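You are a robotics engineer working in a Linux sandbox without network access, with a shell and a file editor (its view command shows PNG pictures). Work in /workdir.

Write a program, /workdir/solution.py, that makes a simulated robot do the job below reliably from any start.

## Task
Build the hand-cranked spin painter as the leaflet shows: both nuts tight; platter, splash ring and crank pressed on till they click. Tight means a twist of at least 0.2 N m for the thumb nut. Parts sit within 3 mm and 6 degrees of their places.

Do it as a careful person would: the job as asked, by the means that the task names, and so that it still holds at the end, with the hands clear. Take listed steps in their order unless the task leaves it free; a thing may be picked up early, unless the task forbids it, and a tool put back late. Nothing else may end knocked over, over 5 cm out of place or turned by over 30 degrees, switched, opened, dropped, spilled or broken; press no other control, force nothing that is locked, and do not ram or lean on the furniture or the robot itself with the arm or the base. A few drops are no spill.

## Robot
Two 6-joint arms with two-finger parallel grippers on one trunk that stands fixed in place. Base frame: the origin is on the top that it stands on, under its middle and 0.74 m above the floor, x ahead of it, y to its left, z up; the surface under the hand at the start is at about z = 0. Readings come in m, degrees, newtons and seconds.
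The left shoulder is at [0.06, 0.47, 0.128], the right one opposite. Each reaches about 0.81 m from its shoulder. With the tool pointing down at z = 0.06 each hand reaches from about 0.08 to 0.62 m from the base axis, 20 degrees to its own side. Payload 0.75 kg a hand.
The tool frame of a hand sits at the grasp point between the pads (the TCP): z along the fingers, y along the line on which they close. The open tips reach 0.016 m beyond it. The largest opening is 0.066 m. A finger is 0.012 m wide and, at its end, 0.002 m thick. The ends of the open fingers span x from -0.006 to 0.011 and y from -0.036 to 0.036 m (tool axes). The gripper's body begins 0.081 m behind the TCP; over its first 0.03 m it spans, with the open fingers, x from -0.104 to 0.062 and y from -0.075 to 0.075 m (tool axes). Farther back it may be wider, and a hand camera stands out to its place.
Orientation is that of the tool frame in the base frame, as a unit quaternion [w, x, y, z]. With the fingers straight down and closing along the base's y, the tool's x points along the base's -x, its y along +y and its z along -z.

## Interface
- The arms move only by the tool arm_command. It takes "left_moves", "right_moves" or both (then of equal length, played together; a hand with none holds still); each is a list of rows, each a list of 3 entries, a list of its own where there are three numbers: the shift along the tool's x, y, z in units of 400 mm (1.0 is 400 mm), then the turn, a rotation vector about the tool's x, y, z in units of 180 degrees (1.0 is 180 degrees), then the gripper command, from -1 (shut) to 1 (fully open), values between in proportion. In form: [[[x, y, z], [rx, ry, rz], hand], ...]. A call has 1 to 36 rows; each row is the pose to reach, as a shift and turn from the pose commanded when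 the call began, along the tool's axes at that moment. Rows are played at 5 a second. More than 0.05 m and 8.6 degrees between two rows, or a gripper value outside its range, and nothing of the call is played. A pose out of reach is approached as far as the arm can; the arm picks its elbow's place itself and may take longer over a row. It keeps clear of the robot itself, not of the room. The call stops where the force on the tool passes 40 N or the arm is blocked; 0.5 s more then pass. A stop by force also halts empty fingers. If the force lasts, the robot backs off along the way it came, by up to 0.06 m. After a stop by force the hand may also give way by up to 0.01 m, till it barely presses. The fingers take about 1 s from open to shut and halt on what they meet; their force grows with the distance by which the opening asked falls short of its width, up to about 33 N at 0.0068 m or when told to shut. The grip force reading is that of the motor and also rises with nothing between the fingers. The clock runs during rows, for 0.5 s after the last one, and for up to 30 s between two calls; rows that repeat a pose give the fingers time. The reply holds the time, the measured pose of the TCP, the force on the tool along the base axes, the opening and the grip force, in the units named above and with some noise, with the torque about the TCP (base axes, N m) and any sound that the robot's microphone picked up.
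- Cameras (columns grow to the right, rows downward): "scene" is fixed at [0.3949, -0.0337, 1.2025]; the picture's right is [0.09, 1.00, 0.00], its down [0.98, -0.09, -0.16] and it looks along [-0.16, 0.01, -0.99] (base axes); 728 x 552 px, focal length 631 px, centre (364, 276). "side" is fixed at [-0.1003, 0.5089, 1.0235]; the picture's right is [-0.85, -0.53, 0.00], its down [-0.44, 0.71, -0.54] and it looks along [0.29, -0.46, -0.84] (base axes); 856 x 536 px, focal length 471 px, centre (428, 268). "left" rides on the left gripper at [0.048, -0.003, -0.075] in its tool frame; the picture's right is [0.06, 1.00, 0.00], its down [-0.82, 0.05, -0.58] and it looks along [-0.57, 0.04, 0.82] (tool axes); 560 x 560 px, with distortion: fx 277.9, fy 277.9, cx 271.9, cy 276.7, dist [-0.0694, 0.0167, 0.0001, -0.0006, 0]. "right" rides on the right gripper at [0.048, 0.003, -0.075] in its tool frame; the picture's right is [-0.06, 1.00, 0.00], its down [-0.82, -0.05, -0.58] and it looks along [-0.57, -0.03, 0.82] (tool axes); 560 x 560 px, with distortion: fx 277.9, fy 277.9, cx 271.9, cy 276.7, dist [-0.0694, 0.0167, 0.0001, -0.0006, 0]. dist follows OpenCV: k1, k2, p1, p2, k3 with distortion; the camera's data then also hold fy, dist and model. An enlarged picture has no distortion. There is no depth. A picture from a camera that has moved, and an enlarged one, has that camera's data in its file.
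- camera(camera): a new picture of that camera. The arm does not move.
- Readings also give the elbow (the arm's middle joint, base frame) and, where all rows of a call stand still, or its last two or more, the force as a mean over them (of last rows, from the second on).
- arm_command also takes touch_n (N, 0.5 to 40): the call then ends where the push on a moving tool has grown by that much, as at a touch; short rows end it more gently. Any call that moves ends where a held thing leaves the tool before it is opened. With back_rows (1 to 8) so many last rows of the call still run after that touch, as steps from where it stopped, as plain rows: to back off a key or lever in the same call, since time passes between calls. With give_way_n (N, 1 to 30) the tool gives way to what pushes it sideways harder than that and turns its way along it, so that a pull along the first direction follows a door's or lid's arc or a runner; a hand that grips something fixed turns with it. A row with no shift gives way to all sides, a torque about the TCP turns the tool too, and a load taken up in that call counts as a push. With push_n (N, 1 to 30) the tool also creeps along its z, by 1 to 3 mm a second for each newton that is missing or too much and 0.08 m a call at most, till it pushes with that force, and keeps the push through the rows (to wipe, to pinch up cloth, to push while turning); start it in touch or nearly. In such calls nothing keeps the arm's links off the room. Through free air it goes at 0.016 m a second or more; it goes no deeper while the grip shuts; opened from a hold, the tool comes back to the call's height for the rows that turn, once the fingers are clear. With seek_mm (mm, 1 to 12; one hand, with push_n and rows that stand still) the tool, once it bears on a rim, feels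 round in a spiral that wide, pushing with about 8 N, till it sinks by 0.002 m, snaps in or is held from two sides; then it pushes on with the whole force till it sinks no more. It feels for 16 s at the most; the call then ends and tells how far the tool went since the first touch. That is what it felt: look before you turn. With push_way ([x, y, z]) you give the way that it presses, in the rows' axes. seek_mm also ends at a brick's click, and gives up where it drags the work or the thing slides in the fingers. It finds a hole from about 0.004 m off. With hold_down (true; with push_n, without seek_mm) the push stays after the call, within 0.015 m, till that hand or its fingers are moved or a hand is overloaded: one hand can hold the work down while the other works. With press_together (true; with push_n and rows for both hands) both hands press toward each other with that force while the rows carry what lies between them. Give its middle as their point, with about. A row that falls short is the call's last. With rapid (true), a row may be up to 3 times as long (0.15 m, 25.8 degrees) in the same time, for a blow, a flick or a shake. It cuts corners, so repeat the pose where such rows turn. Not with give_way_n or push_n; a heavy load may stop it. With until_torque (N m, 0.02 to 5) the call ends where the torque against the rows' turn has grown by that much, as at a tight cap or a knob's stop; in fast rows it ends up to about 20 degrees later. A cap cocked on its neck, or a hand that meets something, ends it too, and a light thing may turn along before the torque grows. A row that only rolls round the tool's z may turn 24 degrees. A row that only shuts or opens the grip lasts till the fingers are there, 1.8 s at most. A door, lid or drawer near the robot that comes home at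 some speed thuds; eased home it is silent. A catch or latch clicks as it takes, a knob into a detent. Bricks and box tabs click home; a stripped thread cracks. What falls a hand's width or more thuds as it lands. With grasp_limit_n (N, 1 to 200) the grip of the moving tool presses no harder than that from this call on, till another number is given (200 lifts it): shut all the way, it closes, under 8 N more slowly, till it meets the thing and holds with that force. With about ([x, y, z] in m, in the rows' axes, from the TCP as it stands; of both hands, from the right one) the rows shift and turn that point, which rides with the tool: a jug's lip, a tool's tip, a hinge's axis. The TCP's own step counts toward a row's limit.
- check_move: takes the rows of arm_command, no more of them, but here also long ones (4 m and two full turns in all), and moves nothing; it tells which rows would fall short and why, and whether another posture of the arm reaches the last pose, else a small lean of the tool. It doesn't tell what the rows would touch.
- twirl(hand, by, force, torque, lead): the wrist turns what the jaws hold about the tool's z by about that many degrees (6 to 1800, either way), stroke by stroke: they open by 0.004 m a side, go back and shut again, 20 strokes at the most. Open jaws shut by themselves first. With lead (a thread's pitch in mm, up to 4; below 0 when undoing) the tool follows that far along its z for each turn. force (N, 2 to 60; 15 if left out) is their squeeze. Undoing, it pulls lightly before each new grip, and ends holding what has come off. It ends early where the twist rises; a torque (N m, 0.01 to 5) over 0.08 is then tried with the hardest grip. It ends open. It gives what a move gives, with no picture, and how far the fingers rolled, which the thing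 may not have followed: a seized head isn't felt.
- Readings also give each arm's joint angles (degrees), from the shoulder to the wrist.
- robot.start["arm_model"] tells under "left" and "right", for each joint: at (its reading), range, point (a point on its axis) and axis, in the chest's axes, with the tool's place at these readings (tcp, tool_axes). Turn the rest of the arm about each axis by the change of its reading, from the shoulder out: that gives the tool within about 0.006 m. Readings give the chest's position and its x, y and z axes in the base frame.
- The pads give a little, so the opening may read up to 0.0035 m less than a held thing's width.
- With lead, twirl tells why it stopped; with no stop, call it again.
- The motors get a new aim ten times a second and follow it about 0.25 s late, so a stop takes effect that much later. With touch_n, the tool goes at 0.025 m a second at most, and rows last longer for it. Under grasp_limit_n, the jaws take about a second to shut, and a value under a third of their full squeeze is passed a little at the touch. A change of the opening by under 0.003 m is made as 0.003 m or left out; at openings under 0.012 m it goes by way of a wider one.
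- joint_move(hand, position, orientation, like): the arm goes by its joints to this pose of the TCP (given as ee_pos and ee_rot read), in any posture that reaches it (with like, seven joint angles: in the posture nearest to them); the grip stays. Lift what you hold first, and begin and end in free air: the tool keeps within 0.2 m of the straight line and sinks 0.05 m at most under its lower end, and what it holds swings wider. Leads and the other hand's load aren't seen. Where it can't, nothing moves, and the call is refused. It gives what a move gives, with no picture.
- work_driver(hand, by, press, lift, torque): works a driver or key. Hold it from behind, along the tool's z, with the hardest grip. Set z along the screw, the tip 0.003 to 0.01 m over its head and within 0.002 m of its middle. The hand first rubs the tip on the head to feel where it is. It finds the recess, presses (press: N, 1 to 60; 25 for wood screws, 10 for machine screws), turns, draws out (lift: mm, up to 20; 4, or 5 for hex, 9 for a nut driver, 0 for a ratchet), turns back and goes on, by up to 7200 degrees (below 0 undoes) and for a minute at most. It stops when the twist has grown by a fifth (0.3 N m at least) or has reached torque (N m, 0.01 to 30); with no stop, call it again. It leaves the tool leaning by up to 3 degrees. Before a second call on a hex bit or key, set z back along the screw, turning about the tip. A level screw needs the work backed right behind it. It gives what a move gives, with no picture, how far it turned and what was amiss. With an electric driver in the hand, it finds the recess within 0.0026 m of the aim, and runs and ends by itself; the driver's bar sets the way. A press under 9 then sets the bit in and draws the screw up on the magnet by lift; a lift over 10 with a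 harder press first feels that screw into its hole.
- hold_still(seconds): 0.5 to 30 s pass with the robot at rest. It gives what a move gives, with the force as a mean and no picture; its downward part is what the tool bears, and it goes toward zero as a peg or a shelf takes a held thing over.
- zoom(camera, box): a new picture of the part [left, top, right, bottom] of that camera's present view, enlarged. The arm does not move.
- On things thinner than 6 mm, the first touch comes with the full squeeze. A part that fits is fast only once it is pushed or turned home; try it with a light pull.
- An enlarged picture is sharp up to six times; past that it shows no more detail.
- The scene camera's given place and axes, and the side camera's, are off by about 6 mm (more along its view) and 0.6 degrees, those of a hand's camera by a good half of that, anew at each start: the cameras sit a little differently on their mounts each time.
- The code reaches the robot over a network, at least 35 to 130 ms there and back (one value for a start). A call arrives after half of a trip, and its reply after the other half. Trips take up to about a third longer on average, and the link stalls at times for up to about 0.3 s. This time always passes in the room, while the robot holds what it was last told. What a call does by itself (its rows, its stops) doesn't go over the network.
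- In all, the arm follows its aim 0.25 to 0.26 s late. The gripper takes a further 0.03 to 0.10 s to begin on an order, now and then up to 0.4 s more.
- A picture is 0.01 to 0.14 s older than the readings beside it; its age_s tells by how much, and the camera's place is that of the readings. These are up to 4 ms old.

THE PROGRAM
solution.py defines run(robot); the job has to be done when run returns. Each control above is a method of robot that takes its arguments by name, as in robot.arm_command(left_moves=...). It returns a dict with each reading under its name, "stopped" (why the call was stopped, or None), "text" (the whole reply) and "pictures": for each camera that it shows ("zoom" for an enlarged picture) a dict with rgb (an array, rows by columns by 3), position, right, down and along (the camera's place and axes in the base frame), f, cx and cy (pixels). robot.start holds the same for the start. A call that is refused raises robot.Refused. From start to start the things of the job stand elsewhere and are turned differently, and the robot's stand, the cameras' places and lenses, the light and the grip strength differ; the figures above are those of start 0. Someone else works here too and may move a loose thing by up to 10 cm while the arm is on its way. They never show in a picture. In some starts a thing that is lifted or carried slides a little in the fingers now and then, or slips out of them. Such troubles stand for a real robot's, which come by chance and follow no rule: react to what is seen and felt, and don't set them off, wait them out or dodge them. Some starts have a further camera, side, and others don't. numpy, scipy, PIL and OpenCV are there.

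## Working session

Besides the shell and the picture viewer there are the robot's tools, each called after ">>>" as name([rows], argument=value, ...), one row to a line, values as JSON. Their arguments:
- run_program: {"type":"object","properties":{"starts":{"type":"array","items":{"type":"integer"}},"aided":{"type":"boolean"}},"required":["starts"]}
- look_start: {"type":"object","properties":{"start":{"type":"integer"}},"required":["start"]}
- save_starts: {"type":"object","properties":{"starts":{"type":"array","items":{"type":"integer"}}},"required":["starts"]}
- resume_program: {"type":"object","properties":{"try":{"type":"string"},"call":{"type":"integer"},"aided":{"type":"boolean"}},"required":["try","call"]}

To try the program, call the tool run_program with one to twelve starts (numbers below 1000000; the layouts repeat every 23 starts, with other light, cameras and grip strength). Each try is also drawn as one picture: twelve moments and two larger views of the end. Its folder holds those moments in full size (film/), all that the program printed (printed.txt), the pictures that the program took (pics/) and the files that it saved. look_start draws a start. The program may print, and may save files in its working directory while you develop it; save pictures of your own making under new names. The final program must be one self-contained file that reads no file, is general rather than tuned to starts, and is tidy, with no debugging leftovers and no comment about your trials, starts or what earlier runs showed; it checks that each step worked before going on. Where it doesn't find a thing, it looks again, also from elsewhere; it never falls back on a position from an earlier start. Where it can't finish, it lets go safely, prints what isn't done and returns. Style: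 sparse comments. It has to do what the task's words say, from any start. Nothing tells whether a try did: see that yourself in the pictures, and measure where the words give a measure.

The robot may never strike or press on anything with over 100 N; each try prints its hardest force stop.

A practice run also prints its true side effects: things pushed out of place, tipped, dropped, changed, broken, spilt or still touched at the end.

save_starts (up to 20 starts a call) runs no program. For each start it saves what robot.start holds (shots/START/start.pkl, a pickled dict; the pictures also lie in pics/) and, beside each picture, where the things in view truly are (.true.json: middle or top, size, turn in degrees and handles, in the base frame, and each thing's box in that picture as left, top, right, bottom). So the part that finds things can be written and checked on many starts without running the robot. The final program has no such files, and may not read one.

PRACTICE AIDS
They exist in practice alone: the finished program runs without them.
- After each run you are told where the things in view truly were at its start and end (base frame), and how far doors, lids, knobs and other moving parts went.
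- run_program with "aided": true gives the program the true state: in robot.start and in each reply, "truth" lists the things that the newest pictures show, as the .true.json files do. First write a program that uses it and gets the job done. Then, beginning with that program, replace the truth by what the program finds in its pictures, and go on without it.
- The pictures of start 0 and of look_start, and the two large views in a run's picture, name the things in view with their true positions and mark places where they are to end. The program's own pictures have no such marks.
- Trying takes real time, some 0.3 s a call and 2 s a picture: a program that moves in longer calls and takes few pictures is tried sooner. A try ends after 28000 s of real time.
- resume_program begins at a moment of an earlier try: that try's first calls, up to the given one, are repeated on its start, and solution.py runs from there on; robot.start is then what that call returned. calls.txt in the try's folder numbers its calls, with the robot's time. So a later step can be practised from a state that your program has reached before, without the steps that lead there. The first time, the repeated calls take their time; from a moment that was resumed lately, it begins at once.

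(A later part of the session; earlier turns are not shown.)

```bash
cd /workdir; cat src/j_build.py
```

```text
# ---------------------------------------------------------------- building

HUB = shift(0.3 * MM, 0, PINCH[2, 3])


def likeliest(misses):
    """The best place to try for a hole, from where it was expected, after these places have failed."""
    spots = np.mgrid[-3:3.1:0.25, -3:3.1:0.25, 0:1].reshape(3, -1).T * MM
    belief = np.exp(-norm(spots) / (0.6 * MM))
    for miss in misses:
        belief *= 1.03 - np.exp(-(norm((spots - miss)[:, :2]) / (1.1 * MM)) ** 4)
    return spots[(np.exp(-(norm(spots[:, None] - spots) / MM) ** 2) @ belief).argmax()]


class Workshop(Handling):
    """Fits the parts one by one."""

    ATTEMPTS = 7

    def __init__(self, robot):
        super().__init__(robot)
        self.tried_seat, self.fastened = None, set()

    def part(self, kind):
        return max((part for part in self.room.parts if part.kind is kind), key=lambda part: (part.fitted, part.score))

    @property
    def work(self):
        return [part for part in self.room.parts if part.fitted]

    def work_solids(self):
        return placed([solid for part in self.work for solid in part.solids], inv(self.part(BASE).T))

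    def covers(self):
        """What may hide the work: loose parts, and the one that is in the hand or may be on its seat by now."""
        loose, seat = self.room.solids(*self.work), self.tried_seat
        if self.held:
            return loose + placed(self.held.kind.solids, self.carried)
        return loose + (placed(seat.kind.solids, self.goal(seat)) if seat else [])

    def move_work(self, T):
        """Notes that the base, with all that is on it, stands at this pose."""
        D = T @ inv(self.part(BASE).T)
        for part in self.work:
            part.T = D @ part.T

    def goal(self, seat):
        base, host = self.part(BASE), self.part(seat.host)
        T = base.T @ seat.at
        T[:2, 3] = (host.T @ seat.at if seat.host in (BASE, BRIDGE) else host.T)[:2, 3]
        if seat.kind is CANVAS:
            T[:3, :3] = host.T[:3, :3]
        if seat.kind in MESHES:
            other = self.part(MESHES[seat.kind])
            phase = wrap(yaw_of(other.T) - yaw_of(base.T), other.kind.period) / other.kind.period
            T = T @ turn(2, np.pi + (0.5 - phase) * seat.kind.period)
        return T

    def find_work(self):
        """Looks for the base far and wide, with the fixed camera."""
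        base, solids, covers = self.part(BASE), self.work_solids(), self.covers()
        uv = self.fixed["scene"].project(base.T[:3, 3])
        low = np.clip(uv - 160, 0, self.fixed["scene"].size - 320)
        picture = self.fixed_view("scene", (*low, *(low + 320)))
        starts = [search(solids, base.T @ turn(2, yaw), picture, shift(*base.T[:3, 3]), np.array([0.12, 0.12, 0, 0, 0, 0]))[0]
                  for yaw in np.arange(-40, 41, 5) * DEG]
        fits = [match(solids, T, picture, [8 * MM, 8 * MM, 0, 0, 0, 4 * DEG], others=placed(covers, T @ inv(base.T)))
                for T in [base.T, *starts]]
        T, score = max(fits, key=lambda fit: fit[1] - 0.05 * (fit is not fits[0]))
        dbg('find_work', six(difference(T, base.T)), '%.2f %.2f' % (score, fits[0][1]))
        if score > 0.4:
            self.move_work(T)

    def track(self, seat, least=0.0):
        """Measures where the work stands now, for it slides easily. A smaller move than `least` is ignored."""
        picture, fits, base = self.hand_view(self.active), [], self.part(BASE)
        pivot, others = shift(*self.goal(seat)[:3, 3]), self.covers()
        for reach, swing in ((6 * MM, 1.5 * DEG), (25 * MM, 6 * DEG)):
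            fits.append(match(self.work_solids(), base.T, picture, [reach, reach, 0, 0, 0, swing], pivot, others))
            if fits[-1][1] > 0.55:
                break
        T, score = max(fits, key=lambda fit: fit[1])
        if score < 0.4:
            raise Failed("the base was not where it had been seen")
        if norm(difference(T @ inv(base.T) @ pivot, pivot)[:3]) >= least:
            self.move_work(T)

    def sight(self, seat):
        """Measures the pin or rim that takes this seat's part."""
        self.track(seat)
        if seat.kind is BRIDGE:
            return
        host, board = self.part(seat.host), seat.host in (BASE, BRIDGE)
        mouth = self.goal(seat)[:3, 3] + seat.depth * UP
        pegs = [solid for solid in host.kind.solids[board:] if norm((host.T @ solid.at)[:2, 3] - mouth[:2]) < 3 * MM]
        picture = self.hand_view(self.active, mouth, 20 * MM + host.kind.radius * (seat.host in (PLATTER, TUB)))
        swing = 0 if board else min(host.kind.period / 2, 45 * DEG if seat.kind is CANVAS else 4 * DEG)
        T, score = match(pegs, host.T, picture, [2.5 * MM, 2.5 * MM, 0, 0, 0, swing], others=self.room.solids(host))
        dbg('sight', six(difference(T, host.T)), '%.2f' % score)
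        if score < 0.35:
            raise Failed(f"the place of the {seat.kind.name} is not seen")
        if seat.host is BASE:
            self.move_work(T)
        else:
            host.T = T
        if seat.kind in MESHES:
            other = self.part(MESHES[seat.kind])
            other.T = match(other.kind.solids, other.T, self.close_up(other.kind, other.T, 5 * MM),
                            [MM, MM, 0, 0, 0, other.kind.period / 2], others=self.room.solids(other))[0]

    def upright(self, goal):
        """The tool's pose that holds the part where it is, but turned as at the goal."""
        return frame(goal[:3, :3], self.carried[:3, 3]) @ inv(self.hold)

    def wiggle(self, goal, size):
        """Works the held part to and fro in several directions, bearing down lightly."""
        arm, kind, middle = self.active, self.held.kind, shift(*self.carried[:3, 3])
        outward = arm.outward(middle[:3, 3])
        sway = 2.5 * MM / kind.radius * (kind.period > 0)
        strokes = [np.r_[4 * MM * np.cos(a) * outward + 6 * MM * np.sin(a) * np.cross(UP, outward), 0, 0, sway * s]
                   for a, s in zip(np.array([0, 90, 45, 135]) * DEG, (0, 0, 1, -1))]
        steps = [size * k * stroke for stroke in strokes for k in (1, 1, -1, -1, 1, 1, -1, -1)] + [np.zeros(6)]
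        q = arm.joints(np.array([nudge(middle, step) @ self.upright(goal) for step in steps]))
        arm.play(arm.rows(arm.lead(q, 0) + arm.give(self.hold, -4.5 * UP), arm.aim))

    def sink(self, goal, height):
        """Slides the held part down to a height over its seat, wiggling it where it catches."""
        for size in (0, 0.8, 1.0, 1.3, 1.0, 1.5):
            if size:
                self.wiggle(goal, size)
                dbg('wiggled', size, six(difference(self.carried, goal)), self.active.force)
            self.lower(np.r_[self.carried[:2, 3], goal[2, 3] + height], 4 * MM, 4 + 3 * size)
            self.feel()
            dbg('sunk', '%.1f' % (height / MM), six(difference(self.carried, goal)), '%.1f' % (excess(self.held.kind, self.carried, goal) / MM - height / MM), self.active.force)
            if excess(self.held.kind, self.carried, goal) < height + 2.8 * MM:
                return
        raise Failed(f"the {self.held.kind.name} does not go down")

    def enter(self, seat, tool):
        """Sets the held part on its pin, trying elsewhere where it meets the rim. Returns the pose to go on to."""
        kind, misses = seat.kind, []
        leeway = (0.6 if kind.radius > 0.06 else 1.2) * DEG
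        goal = self.carry(self.goal(seat), tool, self.room.rise(self.held, self.goal(seat)), leeway)
        for _ in range(8):
            self.track(seat, (0.7 if misses else 1.2) * MM)
            goal = equivalent(kind, self.goal(seat), goal)
            aim = goal[:3, 3] + likeliest(misses)
            self.approach(aim + (seat.depth + 2 * MM) * UP, self.hold, 0.8 * MM)
            for wiggling in (False, True):
                if wiggling:
                    self.wiggle(goal, 0.8)
                    aim[:2] = self.carried[:2, 3]
                self.lower(aim + max(seat.depth - 4.5 * MM, MM) * UP, 2.2 * MM, 3.0)
                self.feel()
                height = excess(kind, self.carried, goal)
                dbg('peck' + 'W' * wiggling, (aim - goal[:3, 3])[:2] / MM, six(difference(self.carried, goal)), '%.1f' % ((height - seat.depth) / MM), self.active.force)
                if height < max(seat.depth - 2.4 * MM, 4 * MM):
                    return goal
                if kind is RING or height > seat.depth + (1.2 * MM if misses else -0.5 * MM):
                    break
            misses.append(self.carried[:3, 3] - goal[:3, 3])
            self.lift(11 * MM)
            self.feel()
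            if norm(difference(goal, self.carried)[3:]) > 1.3 * leeway:
                goal = self.carry(goal, tool, seat.depth + 14 * MM, leeway)
        raise Failed(f"the {kind.name} does not go on")

    def press(self, joints):
        """Bears down ever harder, in the posture that `joints` gives, until something clicks."""
        arm = self.active
        arm.sounds.clear()
        for force in (6, 10, 14, 18, 22, 26, 30, 33, 36, 46):
            reply = arm.play(np.linspace(arm.aim, arm.bear(joints(), PINCH, -force * UP), 4)[1:])
            dbg('   press', force, (arm.tool() @ PINCH)[:3, 3] / MM, arm.force, arm.width)
            if reply["stopped"] or arm.sounds:
                break
        arm.relax()
        return bool(arm.sounds)

    def stand_over(self, T, period, tools, rise, opening, skip=()):
        """Brings the better placed hand over a pose, ready to take one of these tool poses on it."""
        room, best = self.room, (Stance(60, None, None), None)
        for arm, G in itertools.product(self.arms.values(), tools):
            options = stances(arm, spun(T, period) @ G, rise)
            if stance := best_stance(room, arm, options, opening, room.obstacles(*skip), best[0].cost):
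                best = stance, arm
        stance, arm = best
        if arm is None:
            raise Failed("no hand can get there")
        room.tried.append(stance.tool)
        self.go(arm, stance.hover, opening)

    def press_ring(self, seat, ring):
        """The ring only snaps under a push through its middle, so the open fingers wedge into its opening."""
        top, middle = shift(z=RING.height) @ flat(*ring.T[:3, 3], yaw_of(self.part(CANVAS).T)), shift(2.5 * MM)
        self.stand_over(top, CANVAS.period, [tool_pose((0, 0, 0), 0) @ inv(middle)], 35 * MM, Arm.OPEN, [ring])
        arm = self.active
        ring.T, score = match(RING.solids, ring.T, self.close_up(RING, ring.T, 10 * MM), [4 * MM, 4 * MM, 0, 0, 0, 0])
        if score < 0.4:
            raise Failed("the splash ring is not seen on the tub")
        point = ring.T[:3, 3] + RING.height * UP
        self.approach(point, middle, MM)
        for depth in np.arange(2, 12, 2) * MM:
            if arm.force[2] < 5:
                arm.glide(point - depth * UP, middle)
                dbg('   down', ((arm.tool() @ middle)[:3, 3] - point) / MM, arm.force, arm.width)
        clicked = arm.force[2] > 3 and self.press(lambda: arm.q)
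        arm.play([arm.aim] * 2, arm.opening(Arm.OPEN - 7 * MM))
        self.lift(45 * MM)
        return clicked

    def regrip(self, nut, hub):
        """Opens, turns the hand back as far as it goes and takes the nut again. Returns the wrist's own drag."""
        arm = self.active
        arm.play([arm.aim], arm.opening(GRIPS[NUT][0].opening))
        arm.anchor()
        arm.roll(-140 * DEG, 22 * DEG)
        drag = -arm.twist
        T, score = match(NUT.solids, nut.T, self.close_up(NUT, nut.T, 6 * MM), [4 * MM, 4 * MM, 2 * MM, 0, 0, 15 * DEG])
        dbg('nut', pose(T), '%.2f' % score, 'hub', (arm.tool() @ hub)[:3, 3] / MM, '%.2f' % arm.twist)
        if score < 0.3:
            raise Failed("the thumb nut is not seen on its post")
        nut.T, point = T, np.r_[T[:2, 3], 66 * MM]
        if np.any(abs((arm.tool() @ hub)[:3, 3] - point) > np.array([1.2, 1.2, 2]) * MM):
            arm.glide(point + 8 * MM * UP, hub)
            self.approach(point, hub, MM)
        arm.play([arm.aim] * 3, -1.0, grasp_limit_n=200)
        dbg('  gripped', (arm.tool() @ hub)[:3, 3] / MM, arm.width, '%.2f' % arm.twist, arm.force)
        if not GRIPS[NUT][0].fits(arm.width):
            raise Failed("the fingers missed the thumb nut")
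        return drag

    def tighten(self, enough):
        """Turns on, a little at a time, and returns the greatest twist that the wrist gave."""
        arm, twists = self.active, [0.0]
        while len(twists) < 11 and np.mean(twists[-2:]) < enough and arm.aim[5] < 160 * DEG:
            arm.roll(arm.aim[5] + 4 * DEG, 22 * DEG)
            twists.append(arm.twist)
        arm.roll(arm.q[5], 22 * DEG)
        dbg('tighten', np.array(twists), arm.width)
        return np.convolve(twists, (0.5, 0.5)).max()

    def screw(self, seat, nut):
        """Runs the nut down its post stroke by stroke, and tightens it."""
        arm, grip, drags, borne = self.active, GRIPS[NUT][0], [], None
        if (arm.tool() @ PINCH)[2, 3] > nut.T[2, 3] + NUT.height:
            self.stand_over(nut.T, 0, [tool_pose((0, 0, 3 * MM), 0) @ inv(HUB)], HOVER, grip.opening, [nut])
            arm = self.active
        for _ in range(18):
            drags.append(self.regrip(nut, HUB if borne is None else shift(MM) @ HUB))
            if borne is None:
                start = arm.q[5]
                borne = [] if arm.roll(155 * DEG, 12 * DEG, until_torque=0.12)["stopped"] else None
                nut.T = shift(z=-1.25 * MM * (arm.q[5] - start) / (2 * np.pi)) @ nut.T
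                dbg('stroke', '%.0f %.2f' % ((arm.q[5] - start) / DEG, arm.twist), arm.force, arm.width)
                continue
            drag = max(0.05, np.median(drags))
            borne.append(self.tighten(drag + 0.32) - drag)
            if max(borne) > (0.29 if len(borne) < 3 else 0.23):
                break
            if borne[-1] < 0.1:
                borne = None
        arm.play([arm.aim] * 2, arm.opening(grip.opening))
        self.lift(HOVER + NUT.height)
        return max(borne or [0]) > 0.23

    def spot(self, seat):
        """Looks for a part on or over a seat. Returns its pose and how well the picture agrees."""
        kind = seat.kind
        self.track(seat)
        goal, others = self.goal(seat), [solid for part in self.work for solid in part.solids]
        tilt, spin = 3 * DEG * (kind.radius > 0.035), min(kind.period / 2, 15 * DEG if kind is not PLATTER else 45 * DEG)
        picture = self.close_up(kind, shift(z=seat.depth / 2) @ goal, 10 * MM + seat.depth / 2)
        fits = []
        for height in np.arange(0, seat.depth + 3 * MM, 8 * MM):
            fits.append(match(kind.solids, shift(z=height) @ goal, picture, [MM, MM, 5 * MM, tilt, tilt, spin], others=others))
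            if fits[0][1] > 0.6:
                break
        T, score = max(fits, key=lambda fit: fit[1] - 0.08 * (fit is not fits[0]))
        dbg('check', kind.name, six(difference(T, equivalent(kind, goal, T))), '%.2f %.2f' % (score, colour_share(kind, T, picture, others)), 'excess %.1f' % (excess(kind, T, goal) / MM))
        return T, score * (colour_share(kind, T, picture, others) > 0.2)

    def seated(self, seat, looking=False):
        """The part that is on a seat's pin, if any; looks from other sides where the first view leaves doubt."""
        kind, goal, grip, views = seat.kind, self.goal(seat), GRIPS[seat.kind][0], []
        self.room.parts = [part for part in self.room.parts if part.fitted or part.kind is not kind
                           or norm(part.T[:2, 3] - goal[:2, 3]) > 15 * MM]
        for k in range(3):
            if k or not looking:
                rise = pick_rise(kind, goal, grip.tools[0]) + seat.depth
                self.stand_over(goal, seat.period, grip.tools, rise, grip.opening)
            views.append(self.spot(seat))
            if views[-1][1] > 0.55:
                break
        T, score = max(views, key=lambda view: view[1])
        if score > 0.45:
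            self.room.parts.append(Part(kind, T, 2.0))
            return self.room.parts[-1]
        return None

    def plan(self, seat, stray=None):
        """The next carry: straight to the seat, or by way of a free spot where that spares an awkward reach."""
        room, arms, goals = self.room, self.arms.values(), spun(self.goal(seat), seat.period)
        fitted = sum(part.kind is seat.kind for part in self.work)
        self.search({seat.kind: fitted + 1}, 0.55)
        loose = [part for part in room.parts if part.kind is seat.kind and not part.fitted]
        loose = sorted(loose, key=lambda part: -part.score)[:KIT[seat.kind] - fitted]
        loose = [stray] if stray else [part for part in loose if part.score > SURE] or loose
        plans = [plan for part in loose if (plan := plan_carry(room, arms, part, part.T, goals, seat))]
        best = min(plans, key=lambda plan: plan.cost, default=None)
        bound = best.cost - (25 if seat.kind in (WASHER, BRIDGE) else 4) if best else 60
        if bound > 0:
            best = next(filter(None, (plan_relay(room, arms, part, goals, seat, bound) for part in loose)), best)
        if best is None or best.cost > 34:
            bound = 80 if best is None else best.cost
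            best = next(filter(None, (plan_turn(room, arms, part, bound) for part in loose if not upright(part.T))), best)
        if best is None:
            raise Failed(f"no hand can bring the {seat.kind.name}" if loose else f"the {seat.kind.name} is not found")
        dbg('plan', seat.kind.name, pose(best.part.T), 'direct' if best.seat else 'relay ' + pose(best.goal), best.arm.side, '%.1f %.1f %.1f' % (best.cost, best.pick.cost, best.place.cost), (best.arm.joints(best.pick.tool) / DEG).round(), (best.arm.joints(best.place.tool) / DEG).round())
        room.tried += [best.pick.tool, best.place.tool]
        return best

    def bring(self, seat, stray):
        """Fetches a part, or takes the one that is caught over the seat, and slides it home."""
        kind = seat.kind
        for _ in range(4):
            if (plan := self.plan(seat, stray)).seat:
                break
            self.take(plan)
            self.set_down(plan.goal, plan.place.tool)
        else:
            raise Failed(f"the {kind.name} cannot be brought into reach")
        if norm(plan.part.T[:2, 3] - self.goal(seat)[:2, 3]) > 15 * MM:
            self.go(plan.arm, plan.place.hover, plan.grip.opening)
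            self.sight(seat)
        self.take(plan)
        self.tried_seat = seat
        goal = self.enter(seat, plan.place.tool)
        if kind not in (NUT, RING):
            self.sink(goal, MM + max(0.0, 2 * MM - plan.grip.height))
        if kind in (PLATTER, CRANK) and self.press(lambda: plan.arm.joints(self.upright(goal))):
            self.fastened.add(seat)
        self.release(self.carried if kind is NUT else goal, self.room.rise(plan.part, goal))

    def home(self, seat, part):
        """Whether a part is as far on as it gets before it is screwed or wedged down."""
        off = difference(part.T, equivalent(part.kind, self.goal(seat), part.T))
        if part.kind is NUT:
            return off[2] < 10 * MM
        pressed = part.kind not in (PLATTER, CRANK) or seat in self.fastened
        return seat in self.fastened or pressed and excess(part.kind, part.T, self.goal(seat)) < 2.6 * MM

    def fit(self, seat):
        kind = seat.kind
        part = self.seated(seat) if self.tried_seat is seat else None
        if not (part and self.home(seat, part)):
            self.bring(seat, part)
            part = self.seated(seat, looking=True)
            if not (part and self.home(seat, part)):
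                raise Failed(f"the {kind.name} is not on its seat")
        if kind in (NUT, RING) and seat not in self.fastened:
            if not (self.screw if kind is NUT else self.press_ring)(seat, part):
                raise Failed(f"the {kind.name} is not fast")
            self.fastened.add(seat)
            part = self.seated(seat, looking=True)
            if not part or excess(kind, part.T, self.goal(seat)) > 2.6 * MM:
                self.fastened.remove(seat)
                raise Failed(f"the {kind.name} is not all the way down")
        part.T, part.fitted = flat(*part.T[:2, 3], self.goal(seat)[2, 3], yaw_of(part.T)), True
        self.tried_seat = None

    def regroup(self, seat):
        """After a step has failed: frees the hand, steps back and takes stock again."""
        self.free_hand()
        self.park()
        self.find_work()
        for part in self.room.parts:
            part.score *= 1.0 if part.fitted else 0.85
        self.take_stock(self.overview(), [*{later.kind for later in SEATS[SEATS.index(seat):]}, WASHER_REST])

    def persist(self, seat):
        self.room.tried = []
        for attempt in range(self.ATTEMPTS):
            try:
                if attempt:
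                    self.regroup(seat)
                return self.fit(seat)
            except (Failed, self.robot.Refused) as trouble:
                dbg('TROUBLE', trouble)
                print(f"{seat.kind.name}: {trouble}")
        raise Failed(f"the {seat.kind.name} could not be fitted")
```

```bash
cd /workdir; cat src/i_hands.py src/h_survey.py
```

```text
# ---------------------------------------------------------------- handling parts

def equivalent(kind, goal, T):
    """The pose nearest to T in which a part looks as it does at the goal."""
    D = inv(goal) @ T
    angle = np.arctan2(D[1, 0] - D[0, 1], D[0, 0] + D[1, 1])
    return goal @ turn(2, angle - wrap(angle, kind.period) if kind.period else angle)


def excess(kind, T, goal):
    """How far the highest point of a part at T stands over where it would at the goal."""
    return (apply(T, kind.hull) - apply(equivalent(kind, goal, T), kind.hull))[:, 2].max()


class Handling(Survey):
    """Takes parts, carries them and lets them go."""

    def __init__(self, robot):
        super().__init__(robot)
        self.held = self.hold = self.grip = self.pinch = None

    @property
    def carried(self):
        """The pose of the part in the hand."""
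        return self.active.tool() @ self.hold

    def close_up(self, kind, T, margin):
        points = apply(T, kind.hull)
        middle = (points.min(0) + points.max(0)) / 2
        return self.hand_view(self.active, middle, norm(points - middle).max() + margin)

    def inspect(self, part):
        """Measures a loose part from close by; one that isn't there is forgotten."""
        kind, others = part.kind, self.room.solids(part)
        picture = self.close_up(kind, part.T, 12 * MM)
        T, edges, colour = judge(kind, part.T, picture, 8 * MM, others)
        dbg('inspect', kind.name, pose(T), '%.2f %.2f' % (edges, colour))
        if edges < 0.42 or colour < 0.2:
            self.room.parts.remove(part)
            raise Failed(f"the {kind.name} was not where it had been seen")
        part.T, part.score = equivalent(kind, T, part.T), max(part.score, 1.0)

    def approach(self, point, at, within=0.6 * MM):
        """Lowers a frame on the tool to a point in ever shorter steps, on a slant that turns no joint back."""
        arm, outward = self.active, self.active.outward(point)
        for attempt in range(3):
            slant = 0.15 * outward - 0.1 * np.sign(arm.slack[0]) * np.cross(UP, outward)
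            if attempt:
                arm.glide(point + 12 * MM * (UP + slant), at)
            for _ in range(14):
                height = (arm.tool() @ at)[2, 3] - point[2]
                if height > 3.5 * MM and arm.force[2] > 9:
                    raise Failed("the hand met something on its way down")
                if height < 0.8 * MM or arm.force[2] > 9:
                    break
                height = max(0.0, height - np.clip(0.4 * height, 2.2 * MM, 20 * MM))
                arm.glide(point + height * UP + min(height, 15 * MM) * slant, at)
                dbg('   approach', ((arm.tool() @ at)[:3, 3] - point) / MM, arm.force)
            if norm((arm.tool() @ at)[:2, 3] - point[:2]) < within:
                break

    def lower(self, point, step, force=4.0):
        """Lowers the held part to a point, or until it bears on something."""
        arm, free = self.active, np.clip(self.active.force[2], -1, 2)
        for _ in range(int(abs(self.carried[2, 3] - point[2]) / step) + 5):
            height = self.carried[2, 3] - point[2]
            if height < 0.6 * MM or arm.force[2] > free + force:
                break
            arm.glide(point + max(0.0, height - step) * UP, self.hold)
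            dbg('   lower', (self.carried[:3, 3] - point) / MM, arm.force)

    def lift(self, height):
        arm = self.active
        top = (arm.tool() @ PINCH)[:3, 3] + height * UP
        if arm.force[2] > 5 or arm.adrift:
            arm.relax()
        arm.glide(top, PINCH)

    def take(self, plan):
        arm, part = plan.arm, plan.part
        kind, G = part.kind, inv(part.T) @ plan.pick.tool
        rise = pick_rise(kind, part.T, G)
        self.go(arm, plan.pick.hover, plan.grip.opening)
        self.inspect(part)
        if norm(difference(part.T @ G, arm.tool())[3:]) > 2 * DEG:
            self.go(arm, arm.joints(shift(z=rise) @ part.T @ G))
        self.approach((part.T @ G @ PINCH)[:3, 3], PINCH, 1.5 * MM)
        arm.play([arm.aim] * 3, -1.0, grasp_limit_n=plan.grip.force)
        dbg('grasp width', arm.width, plan.grip.width, arm.reply[arm.side + '_grasp_force'])
        if not plan.grip.fits(arm.width):
            arm.play([arm.aim] * 2, arm.opening(min(arm.width + 12 * MM, Arm.OPEN)))
            raise Failed(f"the fingers missed the {kind.name}")
        self.room.parts.remove(part)
        self.held, self.grip, self.hold = part, plan.grip, inv(arm.tool()) @ part.T
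        self.pinch = (G @ PINCH)[:3, 3]
        if plan.grip.faces is not None:
            normal = self.hold[:3, :3] @ plan.grip.faces
            self.hold = nudge(PINCH, [0, 0, 0, *np.cross(normal, [0, np.sign(normal[1]), 0])]) @ self.hold
        self.hold[1, 3] -= apply(self.hold, self.pinch)[1]
        self.lift(max(rise, self.room.rise(part, part.T)))
        if not self.feel():
            raise Failed(f"the {kind.name} is not seen in the fingers")

    def feel(self):
        """Measures how the part lies in the fingers, and tells whether the picture showed it."""
        arm, kind = self.active, self.held.kind
        if not self.grip.fits(arm.width):
            raise Failed(f"the {kind.name} has left the fingers")
        picture = self.close_up(kind, self.carried, 8 * MM)
        tool, fits = arm.tool(picture.joints), []
        pivot = frame(tool[:3, :3], apply(tool @ self.hold, self.pinch))
        spin = 3 * DEG * (kind.period > 0)
        for slide, swing in ((2 * MM, 3 * DEG), (5 * MM, 8 * DEG), (10 * MM, 20 * DEG)):
            spread = [slide, 2 * MM, slide, 3 * DEG, swing, spin]
            fits.append(match(kind.solids, tool @ self.hold, picture, spread, pivot))
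            if fits[-1][1] > 0.6:
                break
        T, score = max(fits, key=lambda fit: fit[1] - 0.1 * (fit is not fits[0]))
        dbg('feel', kind.name, six(difference(inv(tool) @ T, self.hold)), '%.2f' % score, 'width', arm.width)
        seen = score > (0.35 if T is fits[0][0] else 0.48)
        if seen:
            self.hold = inv(tool) @ T
        return seen

    def carry(self, goal, tool, rise, within):
        """Brings the held part down over a pose, with the tool about as planned. Returns that pose."""
        arm, kind = self.active, self.held.kind
        for k in range(4):
            goal = equivalent(kind, goal, tool @ self.hold)
            off = difference(shift(z=rise) @ goal, self.carried)
            dbg('   carry', six(off))
            if k and norm(off[3:]) < within:
                break
            hover = shift(z=rise) @ goal @ inv(self.hold)
            higher = shift(*12 * MM * (UP + 0.15 * arm.outward(goal[:3, 3]))) @ hover
            self.go(arm, arm.joints(hover), load=placed(kind.solids, self.hold), by=arm.joints(higher))
            self.feel()
        return goal

    def release(self, T, rise):
        arm, part = self.active, self.held
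        arm.play([arm.aim] * 2, arm.opening(self.grip.opening))
        part.T, self.held = T, None
        self.room.parts.append(part)
        self.lift(rise)

    def set_down(self, goal, tool):
        goal = self.carry(goal, tool, HOVER, 2 * DEG)
        self.approach(goal[:3, 3] + 3 * MM * UP, self.hold, 3 * MM)
        self.lower(goal[:3, 3] - MM * UP, 2.5 * MM, 2.5)
        goal[:2, 3] = self.carried[:2, 3]
        self.release(goal, pick_rise(self.held.kind, goal, inv(self.hold)))

    def free_hand(self):
        """Lifts the hand clear, and puts what it still holds back where it was, or on a free spot."""
        arm, part, room = self.active, self.held, self.room
        if part and arm.width < 0.8 * MM:
            part = self.held = None
        if not part:
            return self.lift(HOVER) if arm and arm.tool()[2, 3] < 0.15 else None
        self.lift(room.rise(part, self.carried))
        with contextlib.suppress(Failed):
            self.feel()
        spots = [flat(*spot, 0.0, yaw_of(self.carried)) for spot in free_spots(room, [arm], part)]
        for T in [part.T] * bool(part.T[2, 3] < 0.015) + spots:
            options = stances(arm, spun(T, part.kind.period) @ inv(self.hold), HOVER)
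            if stance := best_stance(room, arm, options, self.grip.opening, room.obstacles(), 60):
                return self.set_down(T, stance.tool)
        raise Failed(f"there is no place to put the {part.kind.name} down")


# ---------------------------------------------------------------- surveying the table

class Survey:
    """Calibrates the arms and keeps track of where the parts are."""

    # Hand poses for the left arm: place, yaw, pitch and roll. The right arm mirrors them.
    HIGH_VIEWS = [(0.30, 0.30, 0.18, 30, 0, 0), (0.30, 0.28, 0.17, 120, -10, 0), (0.22, 0.12, 0.2, 40, -20, 0)]
    LOW_VIEWS = [(0.19, 0.17, 0.14, 150, 0, 15), (0.16, 0.07, 0.14, 60, 20, 0), (0.18, 0.0, 0.135, 0, -10, -12),
                 (0.28, 0.02, 0.14, 100, 0, 0), (0.32, 0.25, 0.14, -50, 5, 10)]

    def __init__(self, robot):
        self.robot = robot
        self.arms = {side: Arm(robot, side) for side in ("left", "right")}
        self.fixed = {camera: Picture(data, camera) for camera, data in robot.start["pictures"].items()
                      if camera not in self.arms}
        self.calibration = Calibration(self.arms, self.fixed)
        self.room = Room(self.arms.values())
        self.tones, self.active = {}, None

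    def go(self, arm, goal, width=None, load=(), by=None):
        if not reachable(goal):
            raise Failed("a pose is out of reach")
        if self.active not in (None, arm):
            self.park()
        self.active = arm
        grip = None if width is None else arm.opening(width)
        stops = [goal] if by is None or not reachable(by) else [by, goal]
        reply = arm.travel(self.room.route(arm, stops[0], max(arm.width, width or 0), load) + stops[1:], grip)
        if reply["stopped"] or norm(arm.tool()[:3, 3] - arm.tool(goal)[:3, 3]) > 0.025:
            raise Failed("the arm did not get where it was sent")

    @staticmethod
    def parked(arm):
        return arm.joints(tool_pose((0.36, 0.88 * arm.shoulder[1], 0.24), 0))

    def park(self):
        if self.active:
            self.go(self.active, self.parked(self.active), Arm.OPEN)
            self.active = None

    def fixed_view(self, camera, box=None):
        if box is None:
            data = self.robot.camera(camera=camera)["pictures"][camera]
        else:
            data = self.robot.zoom(camera=camera, box=[int(b) for b in box])["pictures"]["zoom"]
        picture = Picture(data, camera)
        picture.T, picture.table = self.calibration.pose(picture), self.tones.get(camera)
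        picture.masks = placed([solid for arm in self.arms.values() for solid in arm.solids()], inv(picture.T))
        return picture

    def overview(self):
        """Whole and enlarged views of the work area from the fixed cameras."""
        pictures = [self.fixed_view(camera) for camera in self.fixed]
        area = np.mgrid[-0.05:0.66:0.03, -0.62:0.56:0.03, 0:1].reshape(3, -1).T
        for whole in list(pictures):
            uv = whole.project(area)
            uv = uv[whole.inside(uv)]
            low, size = uv.min(0), np.ptp(uv, axis=0)
            count = 3 if whole.source == "scene" else 2
            for corner in itertools.product(np.linspace(0, 1 - 1.2 / count, count), repeat=2):
                tile = low + size * corner, low + size * np.add(corner, 1.2 / count)
                if np.all((uv > tile[0]) & (uv < tile[1]), 1).mean() > 0.04:
                    pictures.append(self.fixed_view(whole.source, np.concatenate(tile)))
        return pictures

    def hand_view(self, arm, target=None, radius=0.0):
        """A picture from the hand's camera, enlarged to this radius round a target."""
        box = None
        if target is not None:
            whole = arm.lens
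            whole.T = arm.camera()
            half = np.clip(whole.f * radius / norm(target - whole.eye), whole.size[0] / 12, whole.size[0] / 2)
            middle = np.clip(whole.project(target), half, whole.size - half)
            box = *(middle - half), *(middle + half)
        picture = arm.look(box)
        picture.table = self.tones.get(arm.side)
        return picture

    def tour(self, arm, views):
        side, pictures = np.sign(arm.shoulder[1]), []
        for x, y, z, yaw, pitch, roll in views:
            T = tool_pose((x, side * y, z), -side * yaw * DEG, pitch * DEG) @ turn(0, side * roll * DEG)
            q = arm.joints(T)
            if reachable(q) and self.room.clearance(arm, q, Arm.OPEN, self.room.obstacles()) > 0.02:
                with contextlib.suppress(Failed):
                    self.go(arm, q, Arm.OPEN)
                    arm.play([arm.aim])
                    pictures.append(self.hand_view(arm))
        return pictures

    def calibrate(self, pictures):
        for picture in pictures:
            self.calibration.add(picture)
        agreed = self.calibration.solve()
        for picture in pictures:
            picture.T = self.calibration.pose(picture)
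        return agreed

    def set_tones(self, pictures):
        for source in {picture.source for picture in pictures} - set(self.tones):
            self.tones[source] = np.median([table_tone(picture) for picture in pictures if picture.source == source
                                            and picture.f < 1.2 * min(p.f for p in pictures if p.source == source)], 0)
        for picture in pictures:
            picture.table = self.tones[picture.source]

    def prepare(self):
        for arm in self.arms.values():
            arm.travel([self.parked(arm)], 1.0)
        pictures = self.overview()
        self.set_tones(pictures)
        self.calibrate(pictures)
        self.room.leaflet = find_leaflet(pictures[:len(self.fixed)])
        for arm, views in itertools.product(self.arms.values(), (self.HIGH_VIEWS, self.LOW_VIEWS)):
            toured = self.tour(arm, views)
            agreed = self.calibrate(toured)
            pictures += toured
        self.park()
        if min(agreed.values()) < 4:
            raise Failed("the arms could not be calibrated")
        for picture in pictures:
            picture.T = self.calibration.pose(picture)
        self.set_tones(pictures)
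        self.calibration.views.clear()
        self.take_stock(pictures, [*KIT, WASHER_REST, BRIDGE_REST])
        self.search(KIT)

    def take_stock(self, pictures, kinds):
        """Adds the parts that these pictures show; where two claim one spot, the larger and surer one stays."""
        seen = [Part(*s) for s in ranked([s for picture in pictures for s in sightings(picture, kinds)]) if s[2] > 0.42]
        claims = sorted(self.room.parts + seen, key=lambda part: (not part.fitted, -part.score * part.kind.radius ** 0.2))
        rests = [part.footprint for part in claims if part.kind is WASHER_REST]
        taken, kept = self.room.taken(), []
        for part in claims:
            outline = part.footprint
            if not part.fitted:
                if any(overlap(outline, other) > 0.6 for other in taken) or any(
                        overlap(outline, theirs) > (0.05 if part.kind is other.kind else 0.3)
                        for other, theirs in kept if {part.kind, other.kind} not in STACKS):
                    continue
                if part.kind is WASHER and part.T[2, 3] > 0.01 and not any(overlap(outline, rest) > 0.5 for rest in rests):
                    continue
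            kept.append((part, outline))
        self.room.parts = [part for part, _ in kept]
        self.room.spread += [part.T[1, 3] for part in self.room.parts if part.score > SURE]

    def outlooks(self):
        """Pictures of the table from ever more places."""
        self.park()
        yield self.overview()
        for arm in self.arms.values():
            yield self.tour(arm, [(0.3, 0.16, 0.24, 0, 0, 0)]) + self.overview()
        for arm, bearing in itertools.product(self.arms.values(), range(-25, 110, 32)):
            ahead = np.array([np.cos(bearing * DEG), -np.sin(bearing * DEG)])
            yield self.tour(arm, [(*(abs(arm.shoulder[:2]) + out * ahead), 0.2, bearing, pitch, 0)
                                  for out, pitch in ((0.28, -35), (0.44, -10))])

    def search(self, wanted, sure=SURE):
        """Looks until so many parts of each kind are known with some certainty."""
        def missing():
            return [kind for kind, count in wanted.items()
                    if sum(part.kind is kind and part.score > sure for part in self.room.parts) < count]

        outlooks = self.outlooks()
        while missing() and (pictures := next(outlooks, None)) is not None:
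            self.take_stock(pictures, [*missing(), WASHER_REST])
```

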